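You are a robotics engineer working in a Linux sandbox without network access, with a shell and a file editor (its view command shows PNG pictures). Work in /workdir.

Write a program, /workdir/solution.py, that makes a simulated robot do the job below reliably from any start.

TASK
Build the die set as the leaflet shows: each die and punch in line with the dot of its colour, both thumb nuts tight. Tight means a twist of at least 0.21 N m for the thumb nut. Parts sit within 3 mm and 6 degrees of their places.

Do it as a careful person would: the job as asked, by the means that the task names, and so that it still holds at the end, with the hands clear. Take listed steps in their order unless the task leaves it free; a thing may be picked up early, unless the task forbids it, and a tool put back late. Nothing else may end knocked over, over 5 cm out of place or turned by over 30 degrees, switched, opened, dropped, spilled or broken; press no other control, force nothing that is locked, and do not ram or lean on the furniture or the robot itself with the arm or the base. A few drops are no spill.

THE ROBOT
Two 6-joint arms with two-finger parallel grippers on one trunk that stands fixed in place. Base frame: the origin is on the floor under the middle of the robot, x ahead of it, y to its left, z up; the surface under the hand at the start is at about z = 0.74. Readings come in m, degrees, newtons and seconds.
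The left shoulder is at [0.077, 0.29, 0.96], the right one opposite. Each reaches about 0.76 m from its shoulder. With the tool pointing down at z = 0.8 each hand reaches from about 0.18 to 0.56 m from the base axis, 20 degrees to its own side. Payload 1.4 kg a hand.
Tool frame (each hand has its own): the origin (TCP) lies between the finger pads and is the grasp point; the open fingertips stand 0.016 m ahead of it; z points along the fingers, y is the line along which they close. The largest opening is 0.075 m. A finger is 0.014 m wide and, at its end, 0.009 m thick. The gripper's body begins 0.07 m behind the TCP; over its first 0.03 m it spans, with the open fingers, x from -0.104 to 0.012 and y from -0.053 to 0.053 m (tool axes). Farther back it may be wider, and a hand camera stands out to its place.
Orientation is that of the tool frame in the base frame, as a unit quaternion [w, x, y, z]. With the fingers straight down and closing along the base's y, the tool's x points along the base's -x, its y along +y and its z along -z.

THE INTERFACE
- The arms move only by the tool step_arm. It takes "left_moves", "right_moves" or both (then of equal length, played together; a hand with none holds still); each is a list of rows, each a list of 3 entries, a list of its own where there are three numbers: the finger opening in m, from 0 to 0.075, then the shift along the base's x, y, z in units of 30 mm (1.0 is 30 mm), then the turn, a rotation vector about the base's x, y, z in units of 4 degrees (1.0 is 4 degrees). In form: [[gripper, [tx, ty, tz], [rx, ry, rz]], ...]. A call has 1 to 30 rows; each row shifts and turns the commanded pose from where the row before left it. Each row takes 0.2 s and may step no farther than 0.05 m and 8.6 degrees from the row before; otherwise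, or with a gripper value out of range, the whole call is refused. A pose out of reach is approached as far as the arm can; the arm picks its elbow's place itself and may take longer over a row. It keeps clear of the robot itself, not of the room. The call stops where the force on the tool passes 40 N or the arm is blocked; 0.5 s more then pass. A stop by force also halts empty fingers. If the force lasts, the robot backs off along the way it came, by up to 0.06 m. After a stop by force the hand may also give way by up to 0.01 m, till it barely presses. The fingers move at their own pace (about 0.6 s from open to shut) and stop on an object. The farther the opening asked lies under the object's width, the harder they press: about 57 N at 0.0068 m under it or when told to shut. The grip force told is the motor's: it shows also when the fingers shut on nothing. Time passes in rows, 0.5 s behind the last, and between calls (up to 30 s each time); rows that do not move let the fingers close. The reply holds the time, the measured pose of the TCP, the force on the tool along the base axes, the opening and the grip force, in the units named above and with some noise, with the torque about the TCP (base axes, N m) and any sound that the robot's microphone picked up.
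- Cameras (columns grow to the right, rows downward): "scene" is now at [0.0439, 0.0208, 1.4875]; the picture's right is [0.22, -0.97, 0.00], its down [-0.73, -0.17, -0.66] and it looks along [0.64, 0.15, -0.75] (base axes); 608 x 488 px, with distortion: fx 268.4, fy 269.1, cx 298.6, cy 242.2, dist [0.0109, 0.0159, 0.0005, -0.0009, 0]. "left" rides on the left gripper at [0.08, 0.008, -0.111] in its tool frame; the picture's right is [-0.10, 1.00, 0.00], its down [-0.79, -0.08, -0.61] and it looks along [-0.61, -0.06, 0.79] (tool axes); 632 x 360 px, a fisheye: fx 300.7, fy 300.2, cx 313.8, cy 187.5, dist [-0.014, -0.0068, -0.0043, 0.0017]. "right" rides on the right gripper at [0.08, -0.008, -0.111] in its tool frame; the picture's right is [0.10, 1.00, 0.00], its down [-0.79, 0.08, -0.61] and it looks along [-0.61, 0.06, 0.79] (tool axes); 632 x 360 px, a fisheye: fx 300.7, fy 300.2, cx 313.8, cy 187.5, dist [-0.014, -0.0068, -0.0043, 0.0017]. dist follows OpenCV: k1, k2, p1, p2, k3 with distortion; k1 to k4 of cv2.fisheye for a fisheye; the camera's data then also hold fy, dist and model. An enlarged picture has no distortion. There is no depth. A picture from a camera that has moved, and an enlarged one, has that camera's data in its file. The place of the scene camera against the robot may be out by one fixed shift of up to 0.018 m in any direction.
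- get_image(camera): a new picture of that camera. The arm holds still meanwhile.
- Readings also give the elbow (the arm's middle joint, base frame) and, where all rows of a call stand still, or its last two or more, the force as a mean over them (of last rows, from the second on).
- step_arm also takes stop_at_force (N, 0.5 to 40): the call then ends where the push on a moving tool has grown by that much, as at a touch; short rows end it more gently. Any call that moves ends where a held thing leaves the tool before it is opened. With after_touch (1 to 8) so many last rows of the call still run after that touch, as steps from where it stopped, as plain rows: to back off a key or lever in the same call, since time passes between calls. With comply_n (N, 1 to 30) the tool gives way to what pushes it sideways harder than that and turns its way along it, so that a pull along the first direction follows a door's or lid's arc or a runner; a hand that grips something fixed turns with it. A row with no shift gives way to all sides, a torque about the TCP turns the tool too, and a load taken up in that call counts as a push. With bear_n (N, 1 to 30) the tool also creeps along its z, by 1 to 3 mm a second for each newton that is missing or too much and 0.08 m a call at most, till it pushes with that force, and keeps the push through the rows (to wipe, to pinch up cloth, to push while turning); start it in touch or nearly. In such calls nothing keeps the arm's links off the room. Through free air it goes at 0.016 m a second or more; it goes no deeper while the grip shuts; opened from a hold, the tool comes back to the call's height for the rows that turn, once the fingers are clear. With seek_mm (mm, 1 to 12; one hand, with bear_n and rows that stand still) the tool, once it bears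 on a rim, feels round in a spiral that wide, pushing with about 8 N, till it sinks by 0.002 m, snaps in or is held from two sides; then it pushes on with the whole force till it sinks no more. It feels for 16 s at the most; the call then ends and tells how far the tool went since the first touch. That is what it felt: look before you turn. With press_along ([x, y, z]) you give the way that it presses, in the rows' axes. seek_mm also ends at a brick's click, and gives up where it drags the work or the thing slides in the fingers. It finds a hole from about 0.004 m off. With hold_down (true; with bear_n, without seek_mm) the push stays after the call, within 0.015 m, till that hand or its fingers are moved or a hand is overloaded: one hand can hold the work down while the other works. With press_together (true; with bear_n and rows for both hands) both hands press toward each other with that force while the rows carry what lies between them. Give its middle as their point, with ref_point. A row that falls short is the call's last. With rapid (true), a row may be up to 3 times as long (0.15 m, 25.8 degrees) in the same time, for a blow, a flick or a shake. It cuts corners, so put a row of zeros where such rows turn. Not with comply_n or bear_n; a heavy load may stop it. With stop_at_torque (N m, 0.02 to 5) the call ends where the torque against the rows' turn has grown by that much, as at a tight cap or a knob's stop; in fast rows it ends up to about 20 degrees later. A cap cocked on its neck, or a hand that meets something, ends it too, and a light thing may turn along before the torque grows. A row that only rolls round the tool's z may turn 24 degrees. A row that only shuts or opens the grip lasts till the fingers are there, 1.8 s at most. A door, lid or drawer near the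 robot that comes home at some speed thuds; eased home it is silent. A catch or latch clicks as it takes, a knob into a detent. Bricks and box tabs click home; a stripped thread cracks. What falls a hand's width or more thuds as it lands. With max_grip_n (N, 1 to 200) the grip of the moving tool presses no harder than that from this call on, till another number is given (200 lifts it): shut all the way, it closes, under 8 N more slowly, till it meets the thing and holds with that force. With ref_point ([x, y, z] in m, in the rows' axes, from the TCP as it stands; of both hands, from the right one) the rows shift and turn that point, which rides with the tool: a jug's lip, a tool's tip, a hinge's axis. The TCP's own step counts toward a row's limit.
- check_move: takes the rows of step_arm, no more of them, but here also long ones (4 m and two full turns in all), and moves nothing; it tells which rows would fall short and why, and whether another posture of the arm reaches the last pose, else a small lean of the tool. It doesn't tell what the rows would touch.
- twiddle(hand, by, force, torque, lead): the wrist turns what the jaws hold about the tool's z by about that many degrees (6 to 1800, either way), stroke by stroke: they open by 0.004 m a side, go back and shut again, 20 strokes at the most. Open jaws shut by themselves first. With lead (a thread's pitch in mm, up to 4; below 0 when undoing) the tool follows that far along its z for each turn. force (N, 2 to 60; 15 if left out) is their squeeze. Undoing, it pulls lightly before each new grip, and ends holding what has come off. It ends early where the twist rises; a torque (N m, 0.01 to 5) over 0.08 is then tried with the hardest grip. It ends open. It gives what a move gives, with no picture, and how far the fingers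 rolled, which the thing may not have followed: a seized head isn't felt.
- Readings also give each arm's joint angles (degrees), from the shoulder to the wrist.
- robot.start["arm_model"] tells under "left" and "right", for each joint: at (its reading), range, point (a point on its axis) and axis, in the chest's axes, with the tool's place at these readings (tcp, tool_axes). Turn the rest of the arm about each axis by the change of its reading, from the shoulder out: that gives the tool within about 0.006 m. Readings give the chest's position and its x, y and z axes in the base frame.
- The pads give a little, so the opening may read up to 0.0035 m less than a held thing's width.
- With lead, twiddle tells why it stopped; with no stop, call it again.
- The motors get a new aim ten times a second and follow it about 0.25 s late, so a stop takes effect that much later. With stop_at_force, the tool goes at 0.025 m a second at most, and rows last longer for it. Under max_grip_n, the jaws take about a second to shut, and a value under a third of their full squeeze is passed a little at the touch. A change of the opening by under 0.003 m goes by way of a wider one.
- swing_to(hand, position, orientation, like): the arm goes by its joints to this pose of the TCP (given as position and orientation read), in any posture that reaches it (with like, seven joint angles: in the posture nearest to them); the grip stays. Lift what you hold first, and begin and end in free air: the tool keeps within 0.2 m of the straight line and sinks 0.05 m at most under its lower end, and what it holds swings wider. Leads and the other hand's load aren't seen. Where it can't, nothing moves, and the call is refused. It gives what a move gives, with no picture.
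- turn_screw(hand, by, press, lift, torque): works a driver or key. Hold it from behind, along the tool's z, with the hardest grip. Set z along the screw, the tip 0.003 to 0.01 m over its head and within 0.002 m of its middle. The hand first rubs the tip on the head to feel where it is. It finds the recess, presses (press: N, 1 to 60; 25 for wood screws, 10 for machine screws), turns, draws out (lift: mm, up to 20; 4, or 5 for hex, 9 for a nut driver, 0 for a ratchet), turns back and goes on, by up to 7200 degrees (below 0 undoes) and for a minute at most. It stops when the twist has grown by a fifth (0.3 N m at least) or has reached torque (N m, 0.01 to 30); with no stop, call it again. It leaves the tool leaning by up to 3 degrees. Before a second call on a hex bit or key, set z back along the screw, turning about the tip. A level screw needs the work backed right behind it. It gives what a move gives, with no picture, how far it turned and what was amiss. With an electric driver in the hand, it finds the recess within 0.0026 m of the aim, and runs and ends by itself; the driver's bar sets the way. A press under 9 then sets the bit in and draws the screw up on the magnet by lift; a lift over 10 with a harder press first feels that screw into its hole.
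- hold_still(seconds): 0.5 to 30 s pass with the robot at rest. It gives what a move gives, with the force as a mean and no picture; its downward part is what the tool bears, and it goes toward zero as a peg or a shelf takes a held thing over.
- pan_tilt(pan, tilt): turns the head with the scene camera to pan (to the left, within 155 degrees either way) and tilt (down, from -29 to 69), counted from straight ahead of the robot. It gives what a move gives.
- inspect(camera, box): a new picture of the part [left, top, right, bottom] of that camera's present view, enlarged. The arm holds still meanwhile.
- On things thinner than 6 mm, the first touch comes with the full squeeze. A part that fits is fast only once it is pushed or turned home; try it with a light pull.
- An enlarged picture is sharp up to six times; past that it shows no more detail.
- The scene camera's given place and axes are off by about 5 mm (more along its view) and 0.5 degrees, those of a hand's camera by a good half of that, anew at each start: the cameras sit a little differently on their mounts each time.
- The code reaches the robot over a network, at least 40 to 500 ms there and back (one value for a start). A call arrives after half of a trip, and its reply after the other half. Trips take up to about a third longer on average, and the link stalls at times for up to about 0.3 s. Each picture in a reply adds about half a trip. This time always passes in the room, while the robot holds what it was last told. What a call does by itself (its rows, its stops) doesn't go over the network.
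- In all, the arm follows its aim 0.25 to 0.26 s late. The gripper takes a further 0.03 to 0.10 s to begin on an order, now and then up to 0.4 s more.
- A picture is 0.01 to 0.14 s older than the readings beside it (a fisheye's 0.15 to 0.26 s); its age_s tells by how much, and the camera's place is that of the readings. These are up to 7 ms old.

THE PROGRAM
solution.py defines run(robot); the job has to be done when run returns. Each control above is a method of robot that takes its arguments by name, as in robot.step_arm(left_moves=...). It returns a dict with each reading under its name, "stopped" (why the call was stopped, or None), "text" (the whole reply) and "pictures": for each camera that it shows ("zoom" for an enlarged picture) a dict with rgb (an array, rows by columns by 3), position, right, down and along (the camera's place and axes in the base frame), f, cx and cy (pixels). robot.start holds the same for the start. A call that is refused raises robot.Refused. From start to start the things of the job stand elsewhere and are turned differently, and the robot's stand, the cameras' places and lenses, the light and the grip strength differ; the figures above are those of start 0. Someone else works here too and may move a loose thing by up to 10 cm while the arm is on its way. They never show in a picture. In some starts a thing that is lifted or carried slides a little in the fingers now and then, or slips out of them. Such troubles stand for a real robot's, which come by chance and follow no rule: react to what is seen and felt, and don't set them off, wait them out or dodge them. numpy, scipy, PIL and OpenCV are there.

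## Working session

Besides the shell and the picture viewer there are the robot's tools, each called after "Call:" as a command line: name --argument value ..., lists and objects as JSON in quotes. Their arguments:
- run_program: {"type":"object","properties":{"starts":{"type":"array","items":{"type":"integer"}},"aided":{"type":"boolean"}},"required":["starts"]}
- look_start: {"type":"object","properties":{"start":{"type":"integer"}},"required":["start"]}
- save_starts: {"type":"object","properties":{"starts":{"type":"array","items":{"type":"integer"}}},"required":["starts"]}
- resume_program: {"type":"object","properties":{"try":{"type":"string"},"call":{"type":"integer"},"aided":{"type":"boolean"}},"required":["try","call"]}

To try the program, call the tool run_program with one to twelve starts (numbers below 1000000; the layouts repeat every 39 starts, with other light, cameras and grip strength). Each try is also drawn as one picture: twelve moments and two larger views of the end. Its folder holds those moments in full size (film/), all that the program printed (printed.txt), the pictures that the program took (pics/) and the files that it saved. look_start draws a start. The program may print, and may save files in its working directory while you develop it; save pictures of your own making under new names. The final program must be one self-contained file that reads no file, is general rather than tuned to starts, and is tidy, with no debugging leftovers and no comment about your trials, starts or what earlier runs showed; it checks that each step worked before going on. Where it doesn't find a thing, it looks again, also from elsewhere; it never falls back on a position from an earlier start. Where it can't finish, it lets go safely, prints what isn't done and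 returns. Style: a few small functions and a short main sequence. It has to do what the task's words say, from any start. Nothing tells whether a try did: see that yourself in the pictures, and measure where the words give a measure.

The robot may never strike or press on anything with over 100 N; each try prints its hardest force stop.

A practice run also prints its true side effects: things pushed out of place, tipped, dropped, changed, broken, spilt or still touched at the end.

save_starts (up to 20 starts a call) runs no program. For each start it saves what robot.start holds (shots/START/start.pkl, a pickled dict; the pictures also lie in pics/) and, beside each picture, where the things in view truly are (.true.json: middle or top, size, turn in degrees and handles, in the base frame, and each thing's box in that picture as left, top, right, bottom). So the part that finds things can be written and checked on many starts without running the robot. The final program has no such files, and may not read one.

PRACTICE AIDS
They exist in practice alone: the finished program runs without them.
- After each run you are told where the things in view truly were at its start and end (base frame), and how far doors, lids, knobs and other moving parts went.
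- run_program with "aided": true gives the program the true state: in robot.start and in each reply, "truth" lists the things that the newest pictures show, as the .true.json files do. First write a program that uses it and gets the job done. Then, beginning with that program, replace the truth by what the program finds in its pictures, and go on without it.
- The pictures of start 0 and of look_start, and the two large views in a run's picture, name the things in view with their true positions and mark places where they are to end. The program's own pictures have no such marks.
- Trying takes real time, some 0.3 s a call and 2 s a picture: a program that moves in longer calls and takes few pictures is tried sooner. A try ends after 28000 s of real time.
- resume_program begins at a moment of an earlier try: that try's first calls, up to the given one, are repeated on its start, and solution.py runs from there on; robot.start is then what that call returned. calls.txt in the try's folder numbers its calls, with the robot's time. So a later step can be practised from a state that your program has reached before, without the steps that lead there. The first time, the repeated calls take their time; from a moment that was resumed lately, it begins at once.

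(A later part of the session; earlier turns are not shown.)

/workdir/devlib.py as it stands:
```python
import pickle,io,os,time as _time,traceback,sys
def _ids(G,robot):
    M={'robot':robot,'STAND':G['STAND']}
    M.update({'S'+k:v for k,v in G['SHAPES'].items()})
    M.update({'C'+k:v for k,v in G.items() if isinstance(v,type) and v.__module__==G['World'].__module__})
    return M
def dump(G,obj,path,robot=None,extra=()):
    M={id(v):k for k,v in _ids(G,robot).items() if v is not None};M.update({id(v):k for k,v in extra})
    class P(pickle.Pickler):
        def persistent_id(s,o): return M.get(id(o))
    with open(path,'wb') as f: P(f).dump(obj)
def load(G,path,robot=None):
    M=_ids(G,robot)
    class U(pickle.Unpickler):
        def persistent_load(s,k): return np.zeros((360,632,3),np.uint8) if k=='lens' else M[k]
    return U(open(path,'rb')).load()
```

```bash
cd /workdir && cat src/60_arm.py
```

```text
# ---------------------------------------------------------------- moving an arm

PARKED = np.array([-85, -10, 110, 80, 90, 0]) * DEG
JOINT_LAG = np.array([0.25, 0.2, 0.2, 0.33, 0.38, 0.35]) * DEG
LAG_BY_LOAD = np.array([0, 0.056, 0.045, 0.1, 0.1, 0.1]) * DEG
JOINT_GIVE = 1 / np.array([80, 80, 80, 40, 10, 10])
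FULL_OPENING, RUNG = 75 * MM, 8 * MM
WRIST_BALLS = np.array([[0, 0, 0, 45], [-35, 0, 35, 38], [-62, 0, 74, 42]]) * MM


@cache
def hand_cloud(opening):
    """Balls (x, y, z, radius) that stand for the gripper, with the opening in mm."""
    steps = [box((back, front), side * (opening / 2 + np.array([0, thickness])), zs)
             for back, front, thickness, *zs in FINGER_STEPS for side in (-1, 1)]
    solids, balls = steps + [PALM, SLIDE], []
    for solid, (spacing, radius) in zip(solids, 4 * [(4.5 * MM, 0)] + 8 * [(6.5 * MM, 0.5 * MM)]):
        points = solid.skin(spacing)
        depths = [(points @ other.planes[:, :3].T + other.planes[:, 3]).max(1) for other in solids]
        balls += [[*point, radius] for point in points[(np.array(depths) < 0.01 * MM).sum(0) == 1]]
    camera = [[88, y, -121, 17] for y in (-7, 7)] + [[x, 0, -123, 11] for x in range(0, 80, 13)]
    return np.vstack([balls, np.array(camera + [[-44, 0, z, 40] for z in (-115, -140, -170)]) * MM])


def clearances(points, radii, solids, reach=25 * MM):
    """For each set of balls and each solid near any of them, the distance between them, up to the reach."""
    rows, grown = [np.full(len(points), reach)], reach + radii
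    low, high = (points - grown[:, None]).min(1), (points + grown[:, None]).max(1)
    for solid, pose in solids:
        corners = carry(pose, solid.corners)
        least, most = corners.min(0), corners.max(0)
        sets = np.flatnonzero(((low < most) & (high > least)).all(1))
        if len(sets):
            near = np.ones((len(sets), len(radii)), bool)
            for axis in (X, Y, Z):
                near &= np.abs(points[sets, :, axis] - (least + most)[axis] / 2) < (most - least)[axis] / 2 + grown
            which, ball = np.nonzero(near)
            planes = solid.planes @ inv(pose)
            distances = (planes[:, :3] @ points[sets[which], ball].T + planes[:, 3:]).max(0) - radii[ball]
            rows.append(np.full(len(points), reach))
            np.minimum.at(rows[-1], sets[which], distances)
    return np.array(rows).T


class Arm:
    def __init__(self, robot, world, name):
        self.robot, self.world, self.name, self.side = robot, world, name, SIDES[name]
        self.aim, self.moves = self.read_pose(robot.start), 4
        self.tool = Tool(world.belief, self.side, self.read_joints(robot.start))
        self.lens = robot.start["pictures"][name]
        self.camera = Frame(world.belief, self.tool, inv(self.aim) @ camera_pose(self.lens), sigmas(3, 0.35))
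        self.opening = self.width = FULL_OPENING
        self.held = None

    def read_pose(self, reply):
        w, x, y, z = reply[f"{self.name}_orientation"]
        return make_pose(reply[f"{self.name}_position"], Rotation.from_quat([x, y, z, w]))

    def read_joints(self, reply):
        """The joint readings, made finer by the reading of the tool's pose."""
        q = np.delete(reply[f"{self.name}_joint angles"], 2) * DEG
        frames, weights = links(self.side, q), 0.03 * DEG / sigmas(0.05, 0.07)
        twists = joint_twists(self.side, frames) * weights[:, None]
        rest = gap(self.read_pose(reply), frames[-1]) * weights
        return q + np.linalg.solve(twists.T @ twists + np.eye(6), twists.T @ rest)

    def read(self, reply):
        self.tool.moved(self.read_joints(reply))
        self.width = reply[f"{self.name}_width"]

    def resume(self, reply):
        """Goes on from where a call that ends by itself has left the hand."""
        self.read(reply)
        self.aim, self.moves = self.read_pose(reply), 0

    def blinds(self):
        opening = round(self.width / MM)
        return [PALM, *finger(-1, opening), *finger(1, opening)]

    def rows_to(self, poses):
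        """Rows that lead the aim through the poses, in steps that the robot takes without rounding."""
        rows, grain = [], sigmas(0.1, 0.01)
        for pose in poses:
            step = gap(pose, self.aim)
            for left in range(int(max(norm(step[:3]) / (49 * MM), norm(step[3:]) / (8.4 * DEG))) + 1, 0, -1):
                step = (gap(pose, self.aim) / left / grain).round() * grain
                rows.append([float(self.opening), (step[:3] / 0.03).tolist(), (step[3:] / (4 * DEG)).tolist()])
                self.aim = nudge(self.aim, step)
        return rows

    def send(self, poses):
        rows = self.rows_to(poses)
        for first in range(0, len(rows), 30):
            reply = self.robot.step_arm(**{f"{self.name}_moves": rows[first:first + 30]})
            if reply["stopped"]:
                self.resume(reply)
                raise Trouble(f"the {self.name} arm {reply['stopped']}")
            self.read(reply)

    def lag(self, q):
        """How far friction lets each joint trail its aim."""
        return JOINT_LAG + LAG_BY_LOAD * np.abs(self.tool.torques(q))

    def droop(self, q):
        """How far the load draws each joint off its aim."""
        return JOINT_GIVE * load_torques(self.side, links(self.side, q), *self.tool.load)

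    def follow(self, path, stride, free=True):
        """Leads the joints along the path, allowing for lag and droop; free moves show where the aim truly is."""
        start, last = self.tool.q, path[-1] - path[max(len(path) - 4, 0)]
        lead = self.lag(path[-1]) * np.sign(last) * (np.abs(last) > 0.05 * DEG)
        aims = np.array([joints_for(self.side, self.aim)[0]] + [q + lead - self.droop(q) for q in path[1:]])
        aims = np.clip(aims, *(JOINT_RANGE + [0.3 * DEG, -0.3 * DEG]).T)
        aims[:, 2] = np.maximum(aims[:, 2], FOREARM_BEND + DEG)
        poses = links(self.side, spaced(self.side, aims, stride))[-1]
        self.send([*poses[1:], poses[-1]])
        if free:
            if norm(gap(*links(self.side, np.array([path[-1], self.tool.q]))[-1])[:3]) > 25 * MM:
                raise Trouble(f"the {self.name} arm is held up")
            strain, lag = aims[-1] + self.droop(path[-1]) - self.tool.q, self.lag(self.tool.q)
            slid = (np.abs(self.tool.q - start) > 0.4 * DEG) & (lead != 0)
            surplus = strain - np.where(slid, lead, np.clip(strain, -lag, lag))
            self.aim = links(self.side, aims[-1] - surplus / min(self.moves + 1, 5))[-1]
            self.moves += slid.sum() > 2

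    def joints_to(self, pose):
        rough = self.tool.exact_joints(pose, self.tool.way)
        return self.tool.exact_joints(pose, np.clip(self.tool.way + (rough - self.tool.q) / (0.25 * DEG), -1, 1))

    def slide(self, pose, stride=15 * MM, free=True):
        """Moves the tool along a straight line to the pose."""
        here, end = self.tool.pose, self.joints_to(pose)
        twist = gap(pose, here)
        shares = np.linspace(0, 1, int(norm(twist[:3]) / (8 * MM)) + 2)
        path = self.tool.rough_joints(np.array([nudge(here, twist * share) for share in shares]))[0]
        path += np.outer(1 - shares, self.tool.q - path[0]) + np.outer(shares, end - path[-1])
        self.follow(path, stride, free)

    def miss(self, pose, point):
        """How far a point of the tool is from where the pose would have it."""
        return (carry(pose, point[None]) - carry(self.tool.pose, point[None]))[0]

    def settle(self, pose, across, up=1.5 * MM, point=np.zeros(3), tries=5):
        """Brings the tool to the pose, within the given distances across and up."""
        for _ in range(tries):
            miss = self.miss(pose, point)
            if norm(miss[:2]) < across and abs(miss[Z]) < up and norm(gap(pose, self.tool.pose)[3:]) < 1.2 * DEG:
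                return True
            self.slide(pose)
        return False

    def rise(self, height, stride=15 * MM):
        self.slide(shift(z=height) @ self.tool.pose, stride)

    def stir(self, radius):
        """Leads the aim twice round a small level circle."""
        angles = np.arange(12) * 60 * DEG
        self.send([*shift(radius * np.cos(angles), radius * np.sin(angles)) @ self.aim, self.aim])

    def grip(self, opening):
        self.opening = opening
        self.send([self.aim])

    def gaps(self, tools, balls, solids):
        """The distances of the solids from the wrist and from these balls of the tool, at each of its poses."""
        wrists = links(self.side, joints_for(self.side, tools)[0])[3]
        points = [carry(poses.astype(np.float32), cloud[:, :3].astype(np.float32))
                  for poses, cloud in ((tools, balls), (wrists, WRIST_BALLS))]
        return clearances(np.concatenate(points, 1), np.r_[balls[:, 3], WRIST_BALLS[:, 3]], solids)

    def room(self, path, solids):
        """The least distance of the arm and its load from the solids, at each of these joint readings."""
        tools = links(self.side, path + self.world.belief.mean[self.tool.offset])[-1]
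        balls = hand_cloud(round((self.width if self.held else max(self.opening, self.width)) / MM))
        if self.held:
            load = carry(self.held.seen_from(self.tool)[0], self.held.shape.skin)
            balls = np.vstack([balls, np.c_[load, np.zeros(len(load))]])
        return self.gaps(self.tool.locate(path[-1], np.zeros(6))[0] @ inv(tools[-1]) @ tools, balls, solids).min(1)

    def ladder(self, q, solids):
        """A way up from these joint readings: straight if that is clear, else bending back to where there is room."""
        frames, (ups, backs) = links(self.side, q), np.mgrid[:21, :21] * RUNG
        poses = shift(-backs * frames[0][X, X], -backs * frames[0][Y, X], ups) @ frames[-1]
        limits = np.minimum(JOINT_RANGE[:, 0] + [0, 0, 20 * DEG, 0, 0, 0], q), np.maximum(JOINT_RANGE[:, 1] - 3 * DEG, q)
        cells = np.clip(joints_for(self.side, poses)[0], *limits)
        room = self.room(cells[:, 0], solids)
        if (room > min(room[0] - 1 * MM, 15 * MM)).all():
            return cells[:, 0]
        room = self.room(cells.reshape(-1, 6), solids).reshape(ups.shape)
        tolls = 1 + (12 * MM / np.maximum(room - min(room[0, 0], 0) + 1 * MM, 0.05 * MM)) ** 2
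        ways = {(0, 0): (0, [(0, 0)])}
        for i, j in list(np.ndindex(ups.shape))[1:]:
            cost, way = min(ways[cell] for cell in ((i - 1, j), (i, j - 1), (i - 1, j - 1)) if cell in ways)
            ways[i, j] = cost + tolls[i, j], way + [(i, j)]
        return np.array([cells[cell] for cell in min(ways[len(ups) - 1, j] for j in range(len(ups)))[1]])

    def squeeze(self, path, solids):
        """The room along the path, and how far it falls short of what is wanted; less is wanted near its ends."""
        places, room = links(self.side, path)[-1][:, :3, 3], self.room(path, solids)
        from_ends = norm(places[:, None, :2] - places[[0, -1], :2], axis=2)
        wanted = np.minimum((room[[0, -1]] - 3 * MM + 0.4 * from_ends).min(1), 22 * MM)
        return room, ((wanted - room) / np.maximum(room - np.minimum(wanted, 0) + 3 * MM, 1e-6)).max()

    def travel(self, goal):
        """Goes by the joints to these readings on the lowest way that is clear, slowly where it is narrow."""
        solids, best = self.world.solids(self.held), (None, np.inf, None)
        ascent, descent = (drawn_in(self.ladder(q, solids)) for q in (self.tool.q, goal))
        for out, back in sorted(product(range(0, len(ascent), 5), range(0, len(descent), 5)), key=sum):
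            path = spaced(self.side, np.vstack([ascent[:out + 1], descent[back::-1]]), 10 * MM)
            best = min(best, (*self.squeeze(path, solids), path), key=lambda way: way[1])
            if best[1] <= 0:
                break
        room, shortfall, path = best
        if shortfall > 30:
            raise Trouble(f"there is no clear way for the {self.name} arm")
        to_go = np.linspace(4 * MM * len(path), 0, len(path))
        strides = np.minimum(4 * MM + 1.6 * minimum_filter1d(room, 3), 8 * MM + to_go)
        self.follow(path, np.clip(strides, 10 * MM, (32 if self.held else 42) * MM))

    def way_out(self, q):
        """The rungs up from these joint readings to where there is room."""
        solids = self.world.solids(self.held)
        rungs = self.ladder(q, solids)
        return rungs[:1 + np.argmax(np.minimum(self.room(rungs, solids), 15 * MM))]

    def retreat(self):
        rungs = self.way_out(self.tool.q)
        if len(rungs) > 1:
            self.follow(rungs, 12 * MM)

    def is_parked(self):
        return np.abs(self.tool.q - PARKED).max() < 3 * DEG

    def park(self):
        if not self.is_parked():
            self.travel(PARKED)

    def view(self, points, least=190):
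        """An enlarged picture round these points of the base frame."""
        rays = carry(inv(self.camera.pose), points)
        aside = norm(rays[:, :2], axis=1, keepdims=True) + 1e-9
        pixels = [self.lens["cx"], self.lens["cy"]] + self.lens["f"] * np.arctan2(aside, rays[:, 2:]) * rays[:, :2] / aside
        size = np.array(self.lens["rgb"].shape[1::-1]) - 1
        pixels = np.clip(pixels, 0, size)
        half = np.clip(np.ptp(pixels, axis=0).max() + 30, least, size.min()) / 2
        middle = np.clip((pixels.min(0) + pixels.max(0)) / 2, half, size - half)
        area = np.r_[middle - half, middle + half].round().astype(int).tolist()
        return as_view(self.robot.inspect(camera=self.name, box=area)["pictures"]["zoom"], self.camera)

    def see_fingers(self):
        """Learns from the open fingers' outline how the camera sits on the hand."""
        view = self.view(carry(self.tool.pose, box((0, 1), (-45, 45), (-10, 20)).corners))
        guess, jacobian = self.tool.seen_from(self.camera)
        fit = Fitter(view, FINGER_OUTLINES, None, guess, self.tool.doubt(self.camera), []).run()
        if fit.score > SURE_FIT:
            self.world.belief.learn(jacobian, fit.information, fit.pull)
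        return fit.score > SURE_FIT


def drawn_in(path):
    """The joint path, carried on till the arm is folded as when it is parked."""
    return np.vstack([path[:-1], np.linspace(path[-1], np.r_[path[-1, 0], PARKED[1:4], path[-1, 4:]], 11)])


def spaced(side, path, stride):
    """The joint path in even rows, none of which takes the tool farther than the stride or 7.5 degrees."""
    shares = np.linspace(0, len(path) - 1, 8 * len(path) + 17)
    fine = np.array([np.interp(shares, np.arange(len(path)), column) for column in path.T]).T
    poses = links(side, fine)[-1]
    shifts = norm(np.diff(poses[:, :3, 3], axis=0), axis=1)
    turns = norm(np.diff(poses[:, :3, :3], axis=0), axis=(1, 2)) / np.sqrt(2)
    strides = np.interp(shares[1:], np.arange(len(path)), np.broadcast_to(stride, len(path)))
    turns = np.maximum(turns, 0.85 * np.abs(np.diff(fine, axis=0)).max(1))
    rows = np.r_[0, np.cumsum(np.maximum(shifts / strides, turns / (7.5 * DEG)) + 1e-9)]
    marks = np.linspace(0, rows[-1], int(rows[-1]) + 2)
    return np.array([np.interp(marks, rows, column) for column in fine.T]).T
```

```bash
cd /workdir && cat src/70_plan.py
```

```text
# ---------------------------------------------------------------- choosing grasps

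DOWN = turn(Y, np.pi)
SPINS, FLIPS = turn(Z, np.arange(0, 360, 10) * DEG), turn(Z, np.array([0, np.pi]))
TILTS = np.array([-45, -30, -20, -10, 0, 10, 20, 28, 35, 42, 48, 54]) * DEG
TIP_HEIGHT = {"die": 14.5, "punch": 53, "spacer": 5, "spring": 18, "nut": 7}
HOVER, PICK_GAP, RELEASE_GAP = 30 * MM, 12 * MM, 7 * MM

# A place for a part, in a frame: it meets its hole or pin `entry` above the pose, and may be let go `drop` above it.
Goal = namedtuple("Goal", "frame pose entry drop")
Move = namedtuple("Move", "cost arm grasp goal")
NO_MOVE = Move(np.inf, None, None, None)


def is_round(thing):
    return not is_flat(thing)


def grip_width(thing):
    return np.ptp(thing.shape.solids[0].corners[:, Y]) / (np.cos(15 * DEG) if is_round(thing) else 1)


def symmetries(thing, step):
    return turn(Z, np.arange(0, 360, step if is_round(thing) else 180) * DEG)


def placed(goal):
    return (goal.frame.pose if goal.frame else np.eye(4)) @ goal.pose


def tilted(tilts):
    """The tool tilted about its closing line, with the lowest corners of its pads level with the origin."""
    corner = 6.5 * MM * np.clip(tilts / (45 * DEG), -1, 1)
    raised = shift(z=(6.5 * MM - np.abs(corner)) * np.abs(np.sin(tilts)))
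    return raised @ turn(Y, -tilts) @ DOWN @ shift(0.5 * MM - corner, 0, -16.5 * MM)


def grid(*ranges):
    return np.array(list(product(*ranges)), float).T


def plate_grasps(thing, finely):
    tilts, rolls, offsets = (grid(range(-48, 55, 6), range(-20, 21, 4), range(-72, 73, 9)) if finely else
                             grid((-30, -20, -10, 0, 10, 20, 35), (0, -7, 7), (0, -15, 15, -28, 28)))
    middle = thing.shape.height / 2
    poses = (shift(offsets * MM, 0, middle) @ turn(X, rolls * DEG) @ shift(z=min(2 * MM - middle, -3.5 * MM))
             @ tilted(tilts * DEG))
    return FLIPS @ poses[:, None], (tilts / 30) ** 2 + (rolls / 5) ** 2 + (offsets / 22) ** 2


def upright_grasps(thing, finely):
    tilts, rolls, offsets = (grid(range(-57, 64, 3), range(-24, 25, 6), [0]) if finely else
                             grid(TILTS / DEG, [0], (0, -3.5, 3.5) if thing.kind == "die" else [0]))
    head, slant = thing.shape.drums[0], np.abs(np.sin(rolls * DEG))
    tips = np.minimum(TIP_HEIGHT[thing.kind] + 25 * slant, head.top - 3.5 - head.radius * slant)
    poses = (turn(Z, (tilts + rolls) % 10 * DEG) @ shift(offsets * MM, 0, tips * MM) @ turn(X, rolls * DEG)
             @ tilted(tilts * DEG))
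    return SPINS @ poses[:, None], (tilts / 28) ** 2 + (rolls / 7) ** 2 + np.abs(offsets) * (0.4 + (tilts / 14) ** 2)


def grasps(thing, pose, finely):
    """Tool poses in the thing's frame, each with its variants by symmetry, and what each costs."""
    if is_flat(thing):
        return plate_grasps(thing, finely)
    if lean(pose) < 30 * DEG:
        return upright_grasps(thing, finely)
    tools, costs = tilted(TILTS), (TILTS / (28 * DEG)) ** 2
    head = carry(pose, thing.shape.solids[0].corners)
    foot = shift(*head.mean(0)[:2], max(head[:, Z].min() + 2.5 * MM, head.mean(0)[Z] - 7 * MM))
    if lean(pose) > 150 * DEG:
        return inv(pose) @ foot @ SPINS @ tools[:, None], costs
    along = np.arctan2(pose[Y, Z], pose[X, Z]) + np.array([0, np.pi])
    return (inv(pose) @ foot @ turn(Z, along)[:, None] @ tools).reshape(-1, 1, 4, 4), np.tile(costs, 2)


def strain(arm, tools, lift):
    """How near the arm comes to its limits, at these tool poses and the lift above them."""
    worst = 0
    for poses in (tools, shift(z=lift) @ tools):
        q, reach = arm.tool.rough_joints(poses)
        spare = np.minimum(q - JOINT_RANGE[:, 0], JOINT_RANGE[:, 1] - q)
        cost = 12 * MM / np.maximum(reach, 1e-6) + (4 * DEG / np.maximum(spare, 1e-6)).sum(-1)
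        worst = np.maximum(worst, np.where((reach > 3 * MM) & (spare > 2 * DEG).all(-1), cost, np.inf))
    return worst


def pose_costs(arm, tools, lift, opening, solids, margin=1.2 * MM):
    """The strain, and how near the solids come to the gripper and to its camera's line of sight."""
    costs = strain(arm, tools, lift)
    if solids is None:
        return costs
    balls, sight = hand_cloud(round(opening / MM)), np.linspace(arm.camera.local[:3, 3], [14 * MM, 0, -6 * MM], 20)
    some = np.vstack([balls[::12], balls[-12:]])
    for height, cloud, weight in ((0, some, 0), (lift, some, 0), (0, balls, 1)):
        rest = np.isfinite(costs)
        gaps = arm.gaps(shift(z=height) @ tools[rest], cloud, solids)
        crowding = (4 * MM / np.maximum(gaps, 1e-6) - 0.16).sum(1)
        costs[rest] += np.where(gaps.min(1) > margin, weight * crowding, np.inf)
    rest = np.isfinite(costs)
    sight_gaps = clearances(carry(tools[rest], sight), np.zeros(len(sight)), solids, 6 * MM).min(1)
    costs[rest] += np.where(sight_gaps > -2 * MM, (6 - sight_gaps / MM) ** 2 / 8, np.inf)
    return costs


def lift_for(world, thing, pose):
    """How far a thing is raised when it is picked: out of its hole, or off its pillar."""
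    if thing.kind in ("die", "punch"):
        return max(HOVER, (thing.shape.drums[0].foot + 15) * MM)
    return max(HOVER, (BENCH_Z + (STUD_TOP + 12) * MM - pose[Z, 3]) * is_over(world.base, pose[:3, 3]))


def release_costs(arm, thing, holds, goal, solids, variants, margin):
    """For tool poses in the thing's frame: the cost of each variant at the goal, and the height to let go at."""
    tools = placed(goal) @ variants @ holds[:, None]
    costs, heights = np.full(tools.shape[:2], np.inf), np.zeros(tools.shape[:2])
    for height in np.linspace(0, goal.drop, 4 if goal.drop and solids else 1):
        rest = costs > 6
        new = pose_costs(arm, shift(z=height) @ tools[rest], goal.entry + 15 * MM - height,
                         grip_width(thing) + RELEASE_GAP, solids, margin) + 4 * height / max(goal.drop, MM)
        heights[rest] = np.where(new < costs[rest], height, heights[rest])
        costs[rest] = np.minimum(costs[rest], new)
    return costs, heights


class Picks:
    """The ways to pick a thing from a pose with one arm."""

    def __init__(self, arm, thing, pose, solids, finely=False):
        self.arm, self.thing = arm, thing
        if arm.held is thing and pose is None:
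            self.holds, self.costs = arm.tool.seen_from(thing)[0][None], np.zeros(1)
            return
        variants, own = grasps(thing, pose, finely)
        lift = lift_for(arm.world, thing, pose)
        variety = np.random.default_rng(thing.mishaps).exponential(min(thing.mishaps, 3), len(own))
        costs = pose_costs(arm, pose @ variants, lift, grip_width(thing) + PICK_GAP, solids) + (own + variety)[:, None]
        order = [i for i in np.argsort(costs.min(1))[:24] if np.isfinite(costs[i].min())]
        self.holds, self.costs = variants[order, costs[order].argmin(1)], costs[order].min(1)

    def to(self, goal, solids):
        if not len(self.costs):
            return NO_MOVE
        variants = symmetries(self.thing, 5 if goal.frame and solids else 10)
        costs = self.costs + release_costs(self.arm, self.thing, self.holds, goal, solids, variants, 2 * MM)[0].min(1)
        if goal.entry:
            costs += (lean(DOWN @ self.holds) / (22 * DEG)) ** 2
            costs[np.abs(self.holds[:, Z, Y]) > np.sin(10 * DEG)] = np.inf
        return Move(costs.min(), self.arm, self.holds[costs.argmin()], goal)


def cheapest(moves):
    return min(moves, key=lambda move: move.cost)


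def rest_stops(world, thing):
    """Free places on the bench where the thing can be set down to be picked anew."""
    spots = carry(world.bench.pose, grid(*(np.arange(-half, half, 30 * MM) for half in world.bench_half), [0]).T)
    spots = spots[world.on_bench(spots, 45 * MM)]
    attitudes = [turn(Z, yaw * DEG) for yaw in (0, 45, 90, 135)] if is_flat(thing) else [np.eye(4)]
    if thing.kind == "punch" or is_round(thing) and lean(thing.pose) > 60 * DEG:
        attitudes += [turn(Z, yaw * DEG) @ turn(Y, np.pi / 2) for yaw in (0, 90, 180, 270)]
    others = [(solid, pose) for solid, pose in world.solids(thing) if solid not in [STAND, *FURNITURE]]
    for attitude in attitudes[thing.kind == "punch":]:
        poses = shift(*spots.T) @ on_floor(thing.shape, attitude, 0)
        points = carry(poses, thing.shape.skin[::3])
        free = clearances(points, np.zeros(points.shape[1]), others, 30 * MM).min(1) >= 30 * MM
        free &= world.on_bench(points, 25 * MM).all(1)
        yield from (Goal(None, pose, 0.0, 3 * MM * is_flat(thing)) for pose in poses[free])


def free_seats(world, thing):
    """The holder's empty holes, for a die or a punch."""
    taken = [other.pose[:2, 3] for other in world.things() if other is not thing and is_round(other)]
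    for x, y in HOLDER_SEATS if thing.kind in world.seat_rows and world.holder.found else ():
        depth = thing.shape.drums[0].foot * MM
        seat = Goal(world.holder, shift(x * MM, y * MM, HOLDER_TOP * MM - depth), depth, 4 * MM)
        if y * world.seat_rows[thing.kind] > 0 and all(norm(placed(seat)[:2, 3] - at) > 20 * MM for at in taken):
            yield seat


def next_move(world, thing, goal, direct=True):
    """The move that takes the thing to its goal, or to a stop from which it is easier to get there."""
    solids = world.solids(thing)
    picks = [Picks(arm, thing, None, solids) for arm in world.arms if arm.held is thing]
    if not picks:
        picks = [Picks(arm, thing, thing.pose, solids) for arm in world.arms]
        if min(pick.costs.min(initial=np.inf) for pick in picks) > 6:
            picks += [Picks(arm, thing, thing.pose, solids, finely=True) for arm in world.arms]
    best = cheapest(pick.to(goal, solids) for pick in picks) if direct else NO_MOVE
    if best.cost < 11:
        return best

    def by_way_of(stop, solids):
        first = cheapest(pick.to(stop, solids) for pick in picks)
        if first.cost == np.inf:
            return first
        second = cheapest(Picks(arm, thing, placed(stop), solids).to(goal, solids) for arm in world.arms)
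        return first._replace(cost=first.cost + min(second.cost, 40 + 10 * lean(stop.pose)) + 1)

    spots = list(rest_stops(world, thing))
    stops = [*free_seats(world, thing), *(spots[i] for i in np.random.default_rng(0).permutation(len(spots))[:70])]
    hopes = sorted((by_way_of(stop, None) for stop in stops), key=lambda move: move.cost)
    for count, hope in enumerate(hopes[:12]):
        if hope.cost < best.cost and (count < 4 or best.cost > 25):
            best = cheapest([best, by_way_of(hope.goal, solids)])
    if best.cost == np.inf:
        raise Trouble(f"the {thing} cannot be reached")
    return best
```

```bash
cd /workdir && cat src/80_job.py; cat dev.py; cat x7.py
```

```text
# ---------------------------------------------------------------- looking

def corners_of(*things):
    return np.vstack([carry(thing.pose, thing.shape.corners) for thing in things])


def scene_picture(robot, area):
    size = np.array(robot.start["pictures"]["scene"]["rgb"].shape[1::-1]) - 1
    area = np.clip(area, 0, np.tile(size, 2)).round().astype(int).tolist()
    return robot.inspect(camera="scene", box=area)["pictures"]["zoom"]


def bench_view(robot, world):
    """A sharp view of the whole bench, taken with both arms out of the way."""
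    for arm in world.arms:
        arm.park()
    lens, (depth, length), pictures = robot.start["pictures"]["scene"], world.bench_half / MM, []
    for start in np.arange(-2, 2) * length / 2:
        part = box((-depth, depth), (start - 15, start + length / 2 + 15), (0, 50)).corners
        rays = carry(inv(world.head.pose) @ world.bench.pose, part)
        pixels = [lens["cx"], lens["cy"]] + lens["f"] * rays[:, :2] / rays[:, 2:]
        pictures.append(scene_picture(robot, np.r_[pixels.min(0), pixels.max(0)]))
    return mosaic(pictures, world.head)


def survey(robot, world):
    """Finds the bench and all that is on it; returns the dots' places by colour."""
    for arm in world.arms:
        arm.see_fingers()
        arm.park()
    robot.pan_tilt(pan=12, tilt=55)
    picture = scene_picture(robot, [0, 0, 1e4, 1e4])
    world.head.put(None, camera_pose(picture), sigmas(10, 0.5))
    world.set_bench(as_view(picture, world.head))
    view = bench_view(robot, world)
    world.find_leaflet(view)
    for thing in world.kit:
        world.search(view, thing)
    world.find_rack(view)
    return world.read_dots(view)


def take_turn(arm):
    for other in arm.world.arms:
        if other is not arm:
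            other.park()


def overlook(arm, spot, height, tilt=10, spin=0):
    """Takes the hand to where its camera looks down on the spot; the height is in mm, the angles in degrees."""
    shoulder = SHOULDER[:2] * [1, arm.side]
    azimuth, radius = np.arctan2(*(spot[:2] - shoulder)[::-1]), min(norm(spot[:2] - shoulder) - 30 * MM, 0.43)
    pose = (shift(*shoulder, BENCH_Z + height * MM) @ turn(Z, azimuth) @ shift(radius)
            @ turn(Z, spin * DEG * (radius < 0.43)) @ turn(Y, -tilt * DEG) @ DOWN)
    for back in np.arange(0, 0.2, 0.02):
        q = arm.joints_to(shift(-back) @ pose)
        if arm.room(q[None], arm.world.solids(None))[0] >= 25 * MM:
            break
    take_turn(arm)
    arm.travel(q)


def look(arm, *things):
    """Corrects the belief by a picture of the things, and by the plates and blocks that it shows."""
    world, view = arm.world, arm.view(corners_of(*things))
    seen = [world.observe(view, thing) for thing in things]
    for other in world.things():
        if other not in things and is_flat(other):
            world.observe(view, other)
    return all(seen)


def get_bearings(arm):
    """Calibrates an arm by looking at the base and the holder from high above."""
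    base, holder = arm.world.base, arm.world.holder
    for thing, *stance in ((base, 230), (holder, 200), (base, 190, 0, 50), (base, 190, 20, -50)):
        overlook(arm, thing.pose[:3, 3], *stance)
        look(arm, thing)


def hand_views(world):
    """Wide views from the hands, over the base, the holder and along the bench."""
    along = carry(world.bench.pose, grid([0], np.linspace(-0.7, 0.7, 4) * world.bench_half[1], [0]).T)
    for spot in [world.base.pose[:3, 3], world.holder.pose[:3, 3], *along]:
        for arm in sorted(world.arms, key=lambda arm: -arm.side * spot[Y])[:1 + (abs(spot[Y]) < 0.15)]:
            overlook(arm, spot, 210, 0)
            yield arm.view(spot[None], least=360)


def take_stock(robot, world, wanted):
    """Finds anew all that is not yet fitted; the wanted thing is looked for from elsewhere too."""
    def find(view, thing):
        return (thing.found and world.observe(view, thing, np.diag(sigmas([4, 4, 0], [0, 0, 3])))
                or world.search(view, thing))

    view = bench_view(robot, world)
    seen = [thing for thing in world.kit if not thing.fitted and find(view, thing)]
    if wanted not in seen and not any(find(view, wanted) for view in hand_views(world)):
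        wanted.found = False
        raise Trouble(f"the {wanted} is nowhere to be seen")


# ---------------------------------------------------------------- picking and placing

PINCH = np.array([0, 0, 12]) * MM
STEEL = 73e3  # N per cubic metre
ASIDES = np.array([(0, 0), (0, 0), (1.5, 0), (-1.5, 0), (0, 1.5), (0, -1.5)]) * MM


def up(height, pose):
    return shift(z=height) @ pose


def approach(arm, target, *things):
    """Travels to the pose that target() gives; where that is a narrow place, looks at the things before going in."""
    rungs = arm.way_out(arm.joints_to(target()))
    if len(rungs) > 4:
        arm.travel(rungs[-1])
        look(arm, *things)
    arm.travel(arm.joints_to(target()))


def grips(arm, thing):
    return -4.5 * MM < arm.width - grip_width(thing) < 2.5 * MM


def pick(arm, thing, grasp):
    lift = lift_for(arm.world, thing, thing.pose)
    take_turn(arm)
    arm.opening = grip_width(thing) + PICK_GAP
    approach(arm, lambda: up(lift, thing.pose @ grasp), thing)
    for height, within in ((14 * MM, 3 * MM), (0, 2 * MM)):
        if not look(arm, thing):
            raise Trouble(f"the {thing} is not where it was")
        arm.settle(up((arm.tool.pose - thing.pose @ grasp)[Z, 3], thing.pose @ grasp), within, 5 * MM)
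        arm.slide(up(height, thing.pose @ grasp))
    look(arm, thing)
    arm.settle(thing.pose @ grasp, 1 * MM, 1 * MM, tries=3)
    arm.grip(0.0)
    if not grips(arm, thing):
        raise Trouble(f"the grip on the {thing} failed")
    take_hold(arm, thing)
    arm.rise(lift)
    check_hold(arm)


def take_hold(arm, thing):
    """Lets the thing ride on the hand, centred between the pads."""
    thing.hand_to(arm.tool)
    roll = abs(thing.local[Y, Z]) / DEG
    thing.loosen(thing.slack(sigmas([0.5, 2.5, 0.5], [2.5 + roll, 2, 2.5]), PINCH))
    middle = [(x, 0, z) for x in ((-0.05, 0.05) if is_flat(thing) else (0,)) for z in (0, thing.shape.height)]
    thing.pin(arm.tool, middle, Y, 0.0, 0.3 * MM + thing.shape.height * max(roll - 3, 0) * DEG / 3)
    arm.held = thing
    if is_flat(thing):
        arm.tool.load = STEEL * thing.shape.solids[0].hull.volume, thing.seen_from(arm.tool)[0][:3, 3]


def check_hold(arm, view=None):
    thing = arm.held
    view = view or arm.view(corners_of(thing), 130)
    sinking = np.r_[arm.tool.pose[Z, :3] * [2.5, 0, 2.5] * MM, 0, 0, 0]
    slack = np.c_[thing.slack(sigmas([0.7, 0.2, 0.7], [0.5, 8, 0.5]), PINCH), sinking]
    if not any(arm.world.observe(view, thing, slack * wider) for wider in (1, 3)):
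        raise Trouble(f"the {thing} is not seen in the hand")


def plan_release(arm, goal):
    """The variant of the goal pose that suits the true hold best, and the height to let go at."""
    thing = arm.held
    hold, variants = arm.tool.seen_from(thing)[0], symmetries(thing, 2)
    costs, heights = release_costs(arm, thing, hold[None], goal, arm.world.solids(thing), variants, 0.3 * MM)
    best = costs[0].argmin()
    if costs[0, best] == np.inf:
        raise Trouble(f"the {thing} cannot be put down as it is held")
    return goal._replace(pose=goal.pose @ variants[best]), heights[0, best]


def tool_for(arm, goal, height):
    return up(height, placed(goal)) @ arm.tool.seen_from(arm.held)[0]


def height_over(thing, goal):
    """How far the thing, or a plate's higher end, is above the goal."""
    feet = np.outer(PILLARS, [MM * is_flat(thing), 0, 0])
    return (carry(thing.pose, feet) - carry(placed(goal), feet))[:, Z].max()


def look_at_work(arm, goal):
    """Sees how the thing is held and where it is to go. Over the bare bench, the hold need not be seen."""
    thing, world = arm.held, arm.world
    view = arm.view(corners_of(thing, *[goal.frame] * bool(goal.frame)))
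    if goal.frame:
        check_hold(arm, view)
    else:
        world.observe(view, thing)
    return [other for other in world.things() if other is not thing and is_flat(other) and world.observe(view, other)]


def line_up(arm, goal, height):
    foot = arm.held.seen_from(arm.tool)[0][:3, 3]
    arm.settle(tool_for(arm, goal, height), 1 * MM, 1.5 * MM, foot, tries=3)
    look_at_work(arm, goal)
    arm.settle(tool_for(arm, goal, height), 0.7 * MM, 2 * MM, foot)


def work_down(arm, goal, release):
    """Lowers the held thing by stages, stirring it where it catches; returns the height at which it ends."""
    height, step, stuck = height_over(arm.held, goal), 10 * MM, 0
    while height > release + 1.5 * MM and stuck < 3:
        stage = max(release - 0.5 * MM, height - step)
        arm.slide(tool_for(arm, goal, stage), 5 * MM, free=False)
        if stuck:
            arm.stir((0.5 + 1.5 * stuck) * MM)
        look_at_work(arm, goal)
        height = height_over(arm.held, goal)
        stuck = stuck + 1 if height > stage + 2 * MM else 0
        step = 6 * MM if stuck else 18 * MM
    return height


def lower(arm, goal, release):
    """Brings the held thing down to where it is let go; if it will not go, backs off and tries a little aside."""
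    height = goal.entry
    for aside in ASIDES:
        aim = goal._replace(pose=shift(*aside) @ goal.pose)
        line_up(arm, aim, height + 4 * MM)
        height = work_down(arm, aim, release)
        if height < release + 3 * MM:
            return
    raise Trouble(f"the {arm.held} does not go in")


def put(arm, goal):
    thing, world = arm.held, arm.world
    goal, release = plan_release(arm, goal)
    approach(arm, lambda: tool_for(arm, goal, goal.entry + 18 * MM), goal.frame or thing)
    if not look_at_work(arm, goal) and goal.frame:
        raise Trouble(f"the {goal.frame} is not where it was")
    try:
        lower(arm, goal, release)
    except Trouble:
        arm.rise(max(goal.entry + 15 * MM - height_over(thing, goal), 0))
        raise
    if is_flat(thing):
        pose, arm.tool.load = arm.tool.pose, NO_LOAD
        arm.slide(pose, free=False)
    arm.grip(grip_width(thing) + RELEASE_GAP)
    arm.held = None
    if goal.frame:
        thing.put(goal.frame, goal.pose, sigmas([0.5, 0.5, 0.3], 0.5))
    else:
        thing.hand_to(None)
        thing.loosen(np.diag(sigmas(1.5, 2)))
    arm.rise(max(25 * MM, goal.entry - release))
    view = arm.view(corners_of(thing, *[goal.frame] * bool(goal.frame)))
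    if goal.frame:
        world.observe(view, goal.frame)
    if not world.observe(view, thing, np.diag(sigmas([1.5, 1.5, 2 + release / MM / 2], 4))):
        raise Trouble(f"the {thing} is not where it was put")


def is_at(thing, goal):
    pose = inv(placed(goal)) @ thing.pose
    return thing.found and norm(pose[:3, 3]) < 2.5 * MM and lean(pose) < 5 * DEG


def back_off(arm):
    """Takes the hand up and out of the work; what it no longer grips is lost."""
    thing = arm.held
    if thing:
        arm.grip(0.0)
    if thing and not grips(arm, thing):
        thing.hand_to(None)
        thing.found, arm.held, arm.tool.load = False, None, NO_LOAD
    if arm.opening == 0 and not arm.held:
        arm.grip(min(arm.width + RELEASE_GAP, FULL_OPENING))
    arm.retreat()


def free_hands(world, goal):
    """Backs both hands off and sets aside what they hold."""
    for arm in world.arms:
        back_off(arm)
        if arm.held:
            put(arm, next_move(world, arm.held, goal, direct=False).goal)


def install(robot, world, thing, goal):
    """Brings the thing to its goal; after a mishap, starts afresh from a new look at the bench."""
    in_order = thing.found
    for _ in range(9):
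        try:
            if not in_order:
                free_hands(world, goal)
                take_stock(robot, world, thing)
            if not is_at(thing, goal):
                move = next_move(world, thing, goal)
                pick(move.arm, thing, move.grasp)
                put(move.arm, move.goal)
            in_order, thing.fitted = True, is_at(thing, goal)
            if thing.fitted:
                return
        except Trouble as trouble:
            print(trouble)
            in_order, thing.mishaps = False, thing.mishaps + 1
    raise Trouble(f"the {thing} is not in its place")


def steps(world, dots):
    """The leaflet's steps up to the nuts: each thing with its goal."""
    def goal(x, z, entry, drop, frame=world.base):
        return Goal(frame, shift(x * MM, 0, z * MM), entry * MM, drop * MM)

    punch_plate = world.parts("punch plate")[0]
    for colour, x in sorted(dots.items(), key=lambda dot: abs(dot[1])):
        yield world.parts("die", colour)[0], goal(x, 12, 12, 3)
    for spacer, x in zip(world.parts("spacer"), PILLARS):
        yield spacer, goal(x, 24, 104, 45)
    yield world.parts("stripper plate")[0], goal(0, 40, 88, 30)
    for spring, x in zip(world.parts("spring"), PILLARS):
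        yield spring, goal(x, 48, 80, 20)
    yield punch_plate, goal(0, 80, 48, 6)
    way = np.sign(punch_plate.seen_from(world.base)[0][X, X])
    for colour, x in dots.items():
        yield world.parts("punch", colour)[0], goal(way * x, -41, 51, 27, punch_plate)
    yield world.parts("top plate")[0], goal(0, 100, 28, 3)
exec(open('/workdir/devlib.py').read())
np.set_printoptions(precision=1,suppress=True,linewidth=220)
G=globals();D=type('D',(),dict(n=0,t=0,world=None,log=open('dev.log','w',buffering=1),depth=0,rob=None,last=None,truth={},cpu=0))
os.makedirs('snap',exist_ok=True)
import builtins
def say(*a): builtins.print(f'{D.n:4d} {D.t:6.1f}'+' '*D.depth,*a,file=D.log)
class Rec:
    def __init__(s,robot): s.robot=robot;s.start=robot.start;s.Refused=robot.Refused
    def __getattr__(s,n):
        def f(**k):
            r=getattr(s.robot,n)(**k);D.n+=1;D.t=r.get('t',D.t)
            for a in r.get('truth',()): D.truth.setdefault(a['name'],{})[D.n]=D.truth.get(a['name'],{}).get(D.n,[])+[a]
            if 'left_position' in r: D.last=r
            if r.get('stopped') or 'sound' in r['text'].lower() or 'heard' in r['text'].lower(): say('!!',n,r['stopped'],[l for l in r['text'].split('\n') if not l.startswith(('left','right','chest','head','t:'))])
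            with open('calls.pkl','ab') as fh: pickle.dump((D.n,n,k,{a:b for a,b in r.items() if a!='pictures'}),fh)
            return r
        return f
def snap(name,obj): dump(G,obj,f'snap/{name}.pkl',D.rob,[('lens',a.lens['rgb']) for a in D.world.arms])
def wrap(owner,name,before=None,after=None):
    f=G[name] if owner is None else getattr(owner,name)
    def g(*a,**k):
        c=before(*a,**k) if before else None;D.depth+=1
        try: r=f(*a,**k)
        finally: D.depth-=1
        if after: after(c,r,*a,**k)
        return r
    G.__setitem__(name,g) if owner is None else setattr(owner,name,g)
def tw(t): return np.r_[t[:3]/MM,t[3:]/DEG]
def _view(c,v,arm,*a,**k): snap(f'{D.n:04d}',(D.world,arm.name,v.focal,v.centre))
wrap(Arm,'view',after=_view)
def _fit(c,f,w,view,thing,bodies=None,**k):
    if bodies is None and (f.pose is not None): D.fits.append(f'{f.score:.2f}')
D.fits=[]
wrap(World,'fit',after=_fit)
def _ob0(w,view,thing,*a,**k): D.fits=[];return thing.seen_from(view.camera.parent)[0]
def _ob(c,r,w,view,thing,*a,**k):
    if not D.fits: return
    p=thing.seen_from(view.camera.parent)[0];s=''
    if view.camera.parent: s=f'sd{np.sqrt(np.diag(thing.doubt(view.camera.parent)))[:3]/MM}'
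    say('see' if r else 'MISS',thing,'/'.join(D.fits),'d',tw(gap(p,c)),s,f'f{view.focal:.0f}')
wrap(World,'observe',_ob0,_ob)
wrap(World,'search',after=lambda c,r,w,v,t:say('search',t,r,t.pose[:3,3]/MM,f'L{lean(t.pose)/DEG:.0f}',t.parent))
def _sl(c,r,arm,pose,*a,**k): say('slide',f'{norm(c)/MM:.1f}','miss',tw(gap(pose,arm.tool.pose)),'F',D.last[arm.name+'_force'])
wrap(Arm,'slide',lambda arm,pose,*a,**k:gap(pose,arm.tool.pose)[:3],_sl)
wrap(Arm,'travel',after=lambda c,r,arm,q:say('travel',arm.name,q/DEG,'miss',(q-arm.tool.q)/DEG))
wrap(Arm,'grip',after=lambda c,r,arm,o:say('grip',f'{o/MM:.1f} -> {arm.width/MM:.1f}',D.last[arm.name+'_gripper_force']))
wrap(Arm,'see_fingers',after=lambda c,r,arm:say('fingers',r,tw(arm.world.belief.mean[arm.camera.slot])))
def _pk(arm,t,g): say('PICK',t,arm.name,f'tilt {np.degrees(np.arcsin(-g[2,0])):.0f} roll {np.degrees(np.arcsin(g[2,1])):.0f}',g[:3,3]/MM)
wrap(None,'pick',_pk,lambda c,r,arm,t,g:say('hold',tw(gap(t.seen_from(arm.tool)[0],inv(g)))))
wrap(None,'put',lambda arm,g:(say('PUT',arm.held,g.frame,g.pose[:3,3]/MM),arm.held)[1],lambda t,r,arm,g:say('result',t,(inv(placed(g))@t.pose)[:3,3]/MM,f'L{lean(inv(placed(g))@t.pose)/DEG:.1f}'))
wrap(None,'next_move',lambda *a,**k:_time.process_time(),lambda c,r,*a,**k:say(f'plan cost {r.cost:.1f} {_time.process_time()-c:.1f}s'))
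wrap(None,'plan_release',after=lambda c,r,arm,g:say(f'release {r[1]/MM:.1f}'))
wrap(None,'look_at_work',after=lambda c,r,arm,g:say('over',(inv(placed(g)@turn(Z,heading(inv(placed(g))@arm.held.pose)*0))@arm.held.pose)[:3,3]/MM,f'entry {g.entry/MM:.0f} L{lean(inv(placed(g))@arm.held.pose)/DEG:.1f}'))
def begin(robot):
    """a fresh world, or the one saved at the moment named in /workdir/resume.txt"""
    rob=D.rob=Rec(robot)
    if robot.start.get('t',0)>0:
        run,n=[l.split() for l in open('/workdir/resume.txt') if l.split()[0].split('start')[1]==os.getcwd().split('start')[-1]][0];D.n=int(n)
        D.world,state=load(G,f'/workdir/runs/{run}/snap/cp{int(n):04d}.pkl',rob)
        for a in D.world.arms: vars(a.tool).setdefault('load',NO_LOAD)
        rob.start=dict(robot.start,pictures={'scene':dict(rgb=np.zeros((488,608,3),np.uint8),**state.pop('scene'))},)
        return rob,D.world,state
    D.world=World();D.world.arms=[Arm(rob,D.world,h) for h in SIDES]
    return rob,D.world,None
def checkpoint(**state):
    p=D.rob.start['pictures']['scene'];say('CHECKPOINT',D.n)
    snap(f'cp{D.n:04d}',(D.world,dict(state,scene={k:p[k] for k in('f','cx','cy')})))
def guarded(f):
    def run(robot):
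        try: f(robot)
        except Exception as e:
            say(traceback.format_exc());builtins.print('EXC',D.n,repr(e)[:200])
        builtins.print('cpu',round(_time.process_time()))
    return run
def print(*a):
    say('TROUBLE',*a);builtins.print(D.n,*a)
def job(robot,upto=99):
    rob,w,st=begin(robot)
    if st is None:
        dots=survey(rob,w);say(dots)
        for arm in w.arms[::-1]: get_bearings(arm)
        st=dict(dots=dots,i=0)
    for i,(t,g) in enumerate(steps(w,st['dots'])):
        if st['i']<=i<upto:
            checkpoint(dots=st['dots'],i=i)
            install(rob,w,t,g)
    if st['i']<=i: checkpoint(dots=st['dots'],i=min(upto,i+1))
    return rob,w
D.lee=[]
wrap(Arm,'squeeze',after=lambda c,r,arm,p,s:D.lee.append((r[1],r[0].min())))
def _tr(c,r,arm,q):
    if min(D.lee)[0]>.3: say(f'leeway {min(D.lee)[0]:.1f} room {min(D.lee)[1]/MM:.1f}')
wrap(Arm,'travel',lambda arm,q:D.lee.clear(),_tr)
@guarded
def run(robot):
    job(robot)
```

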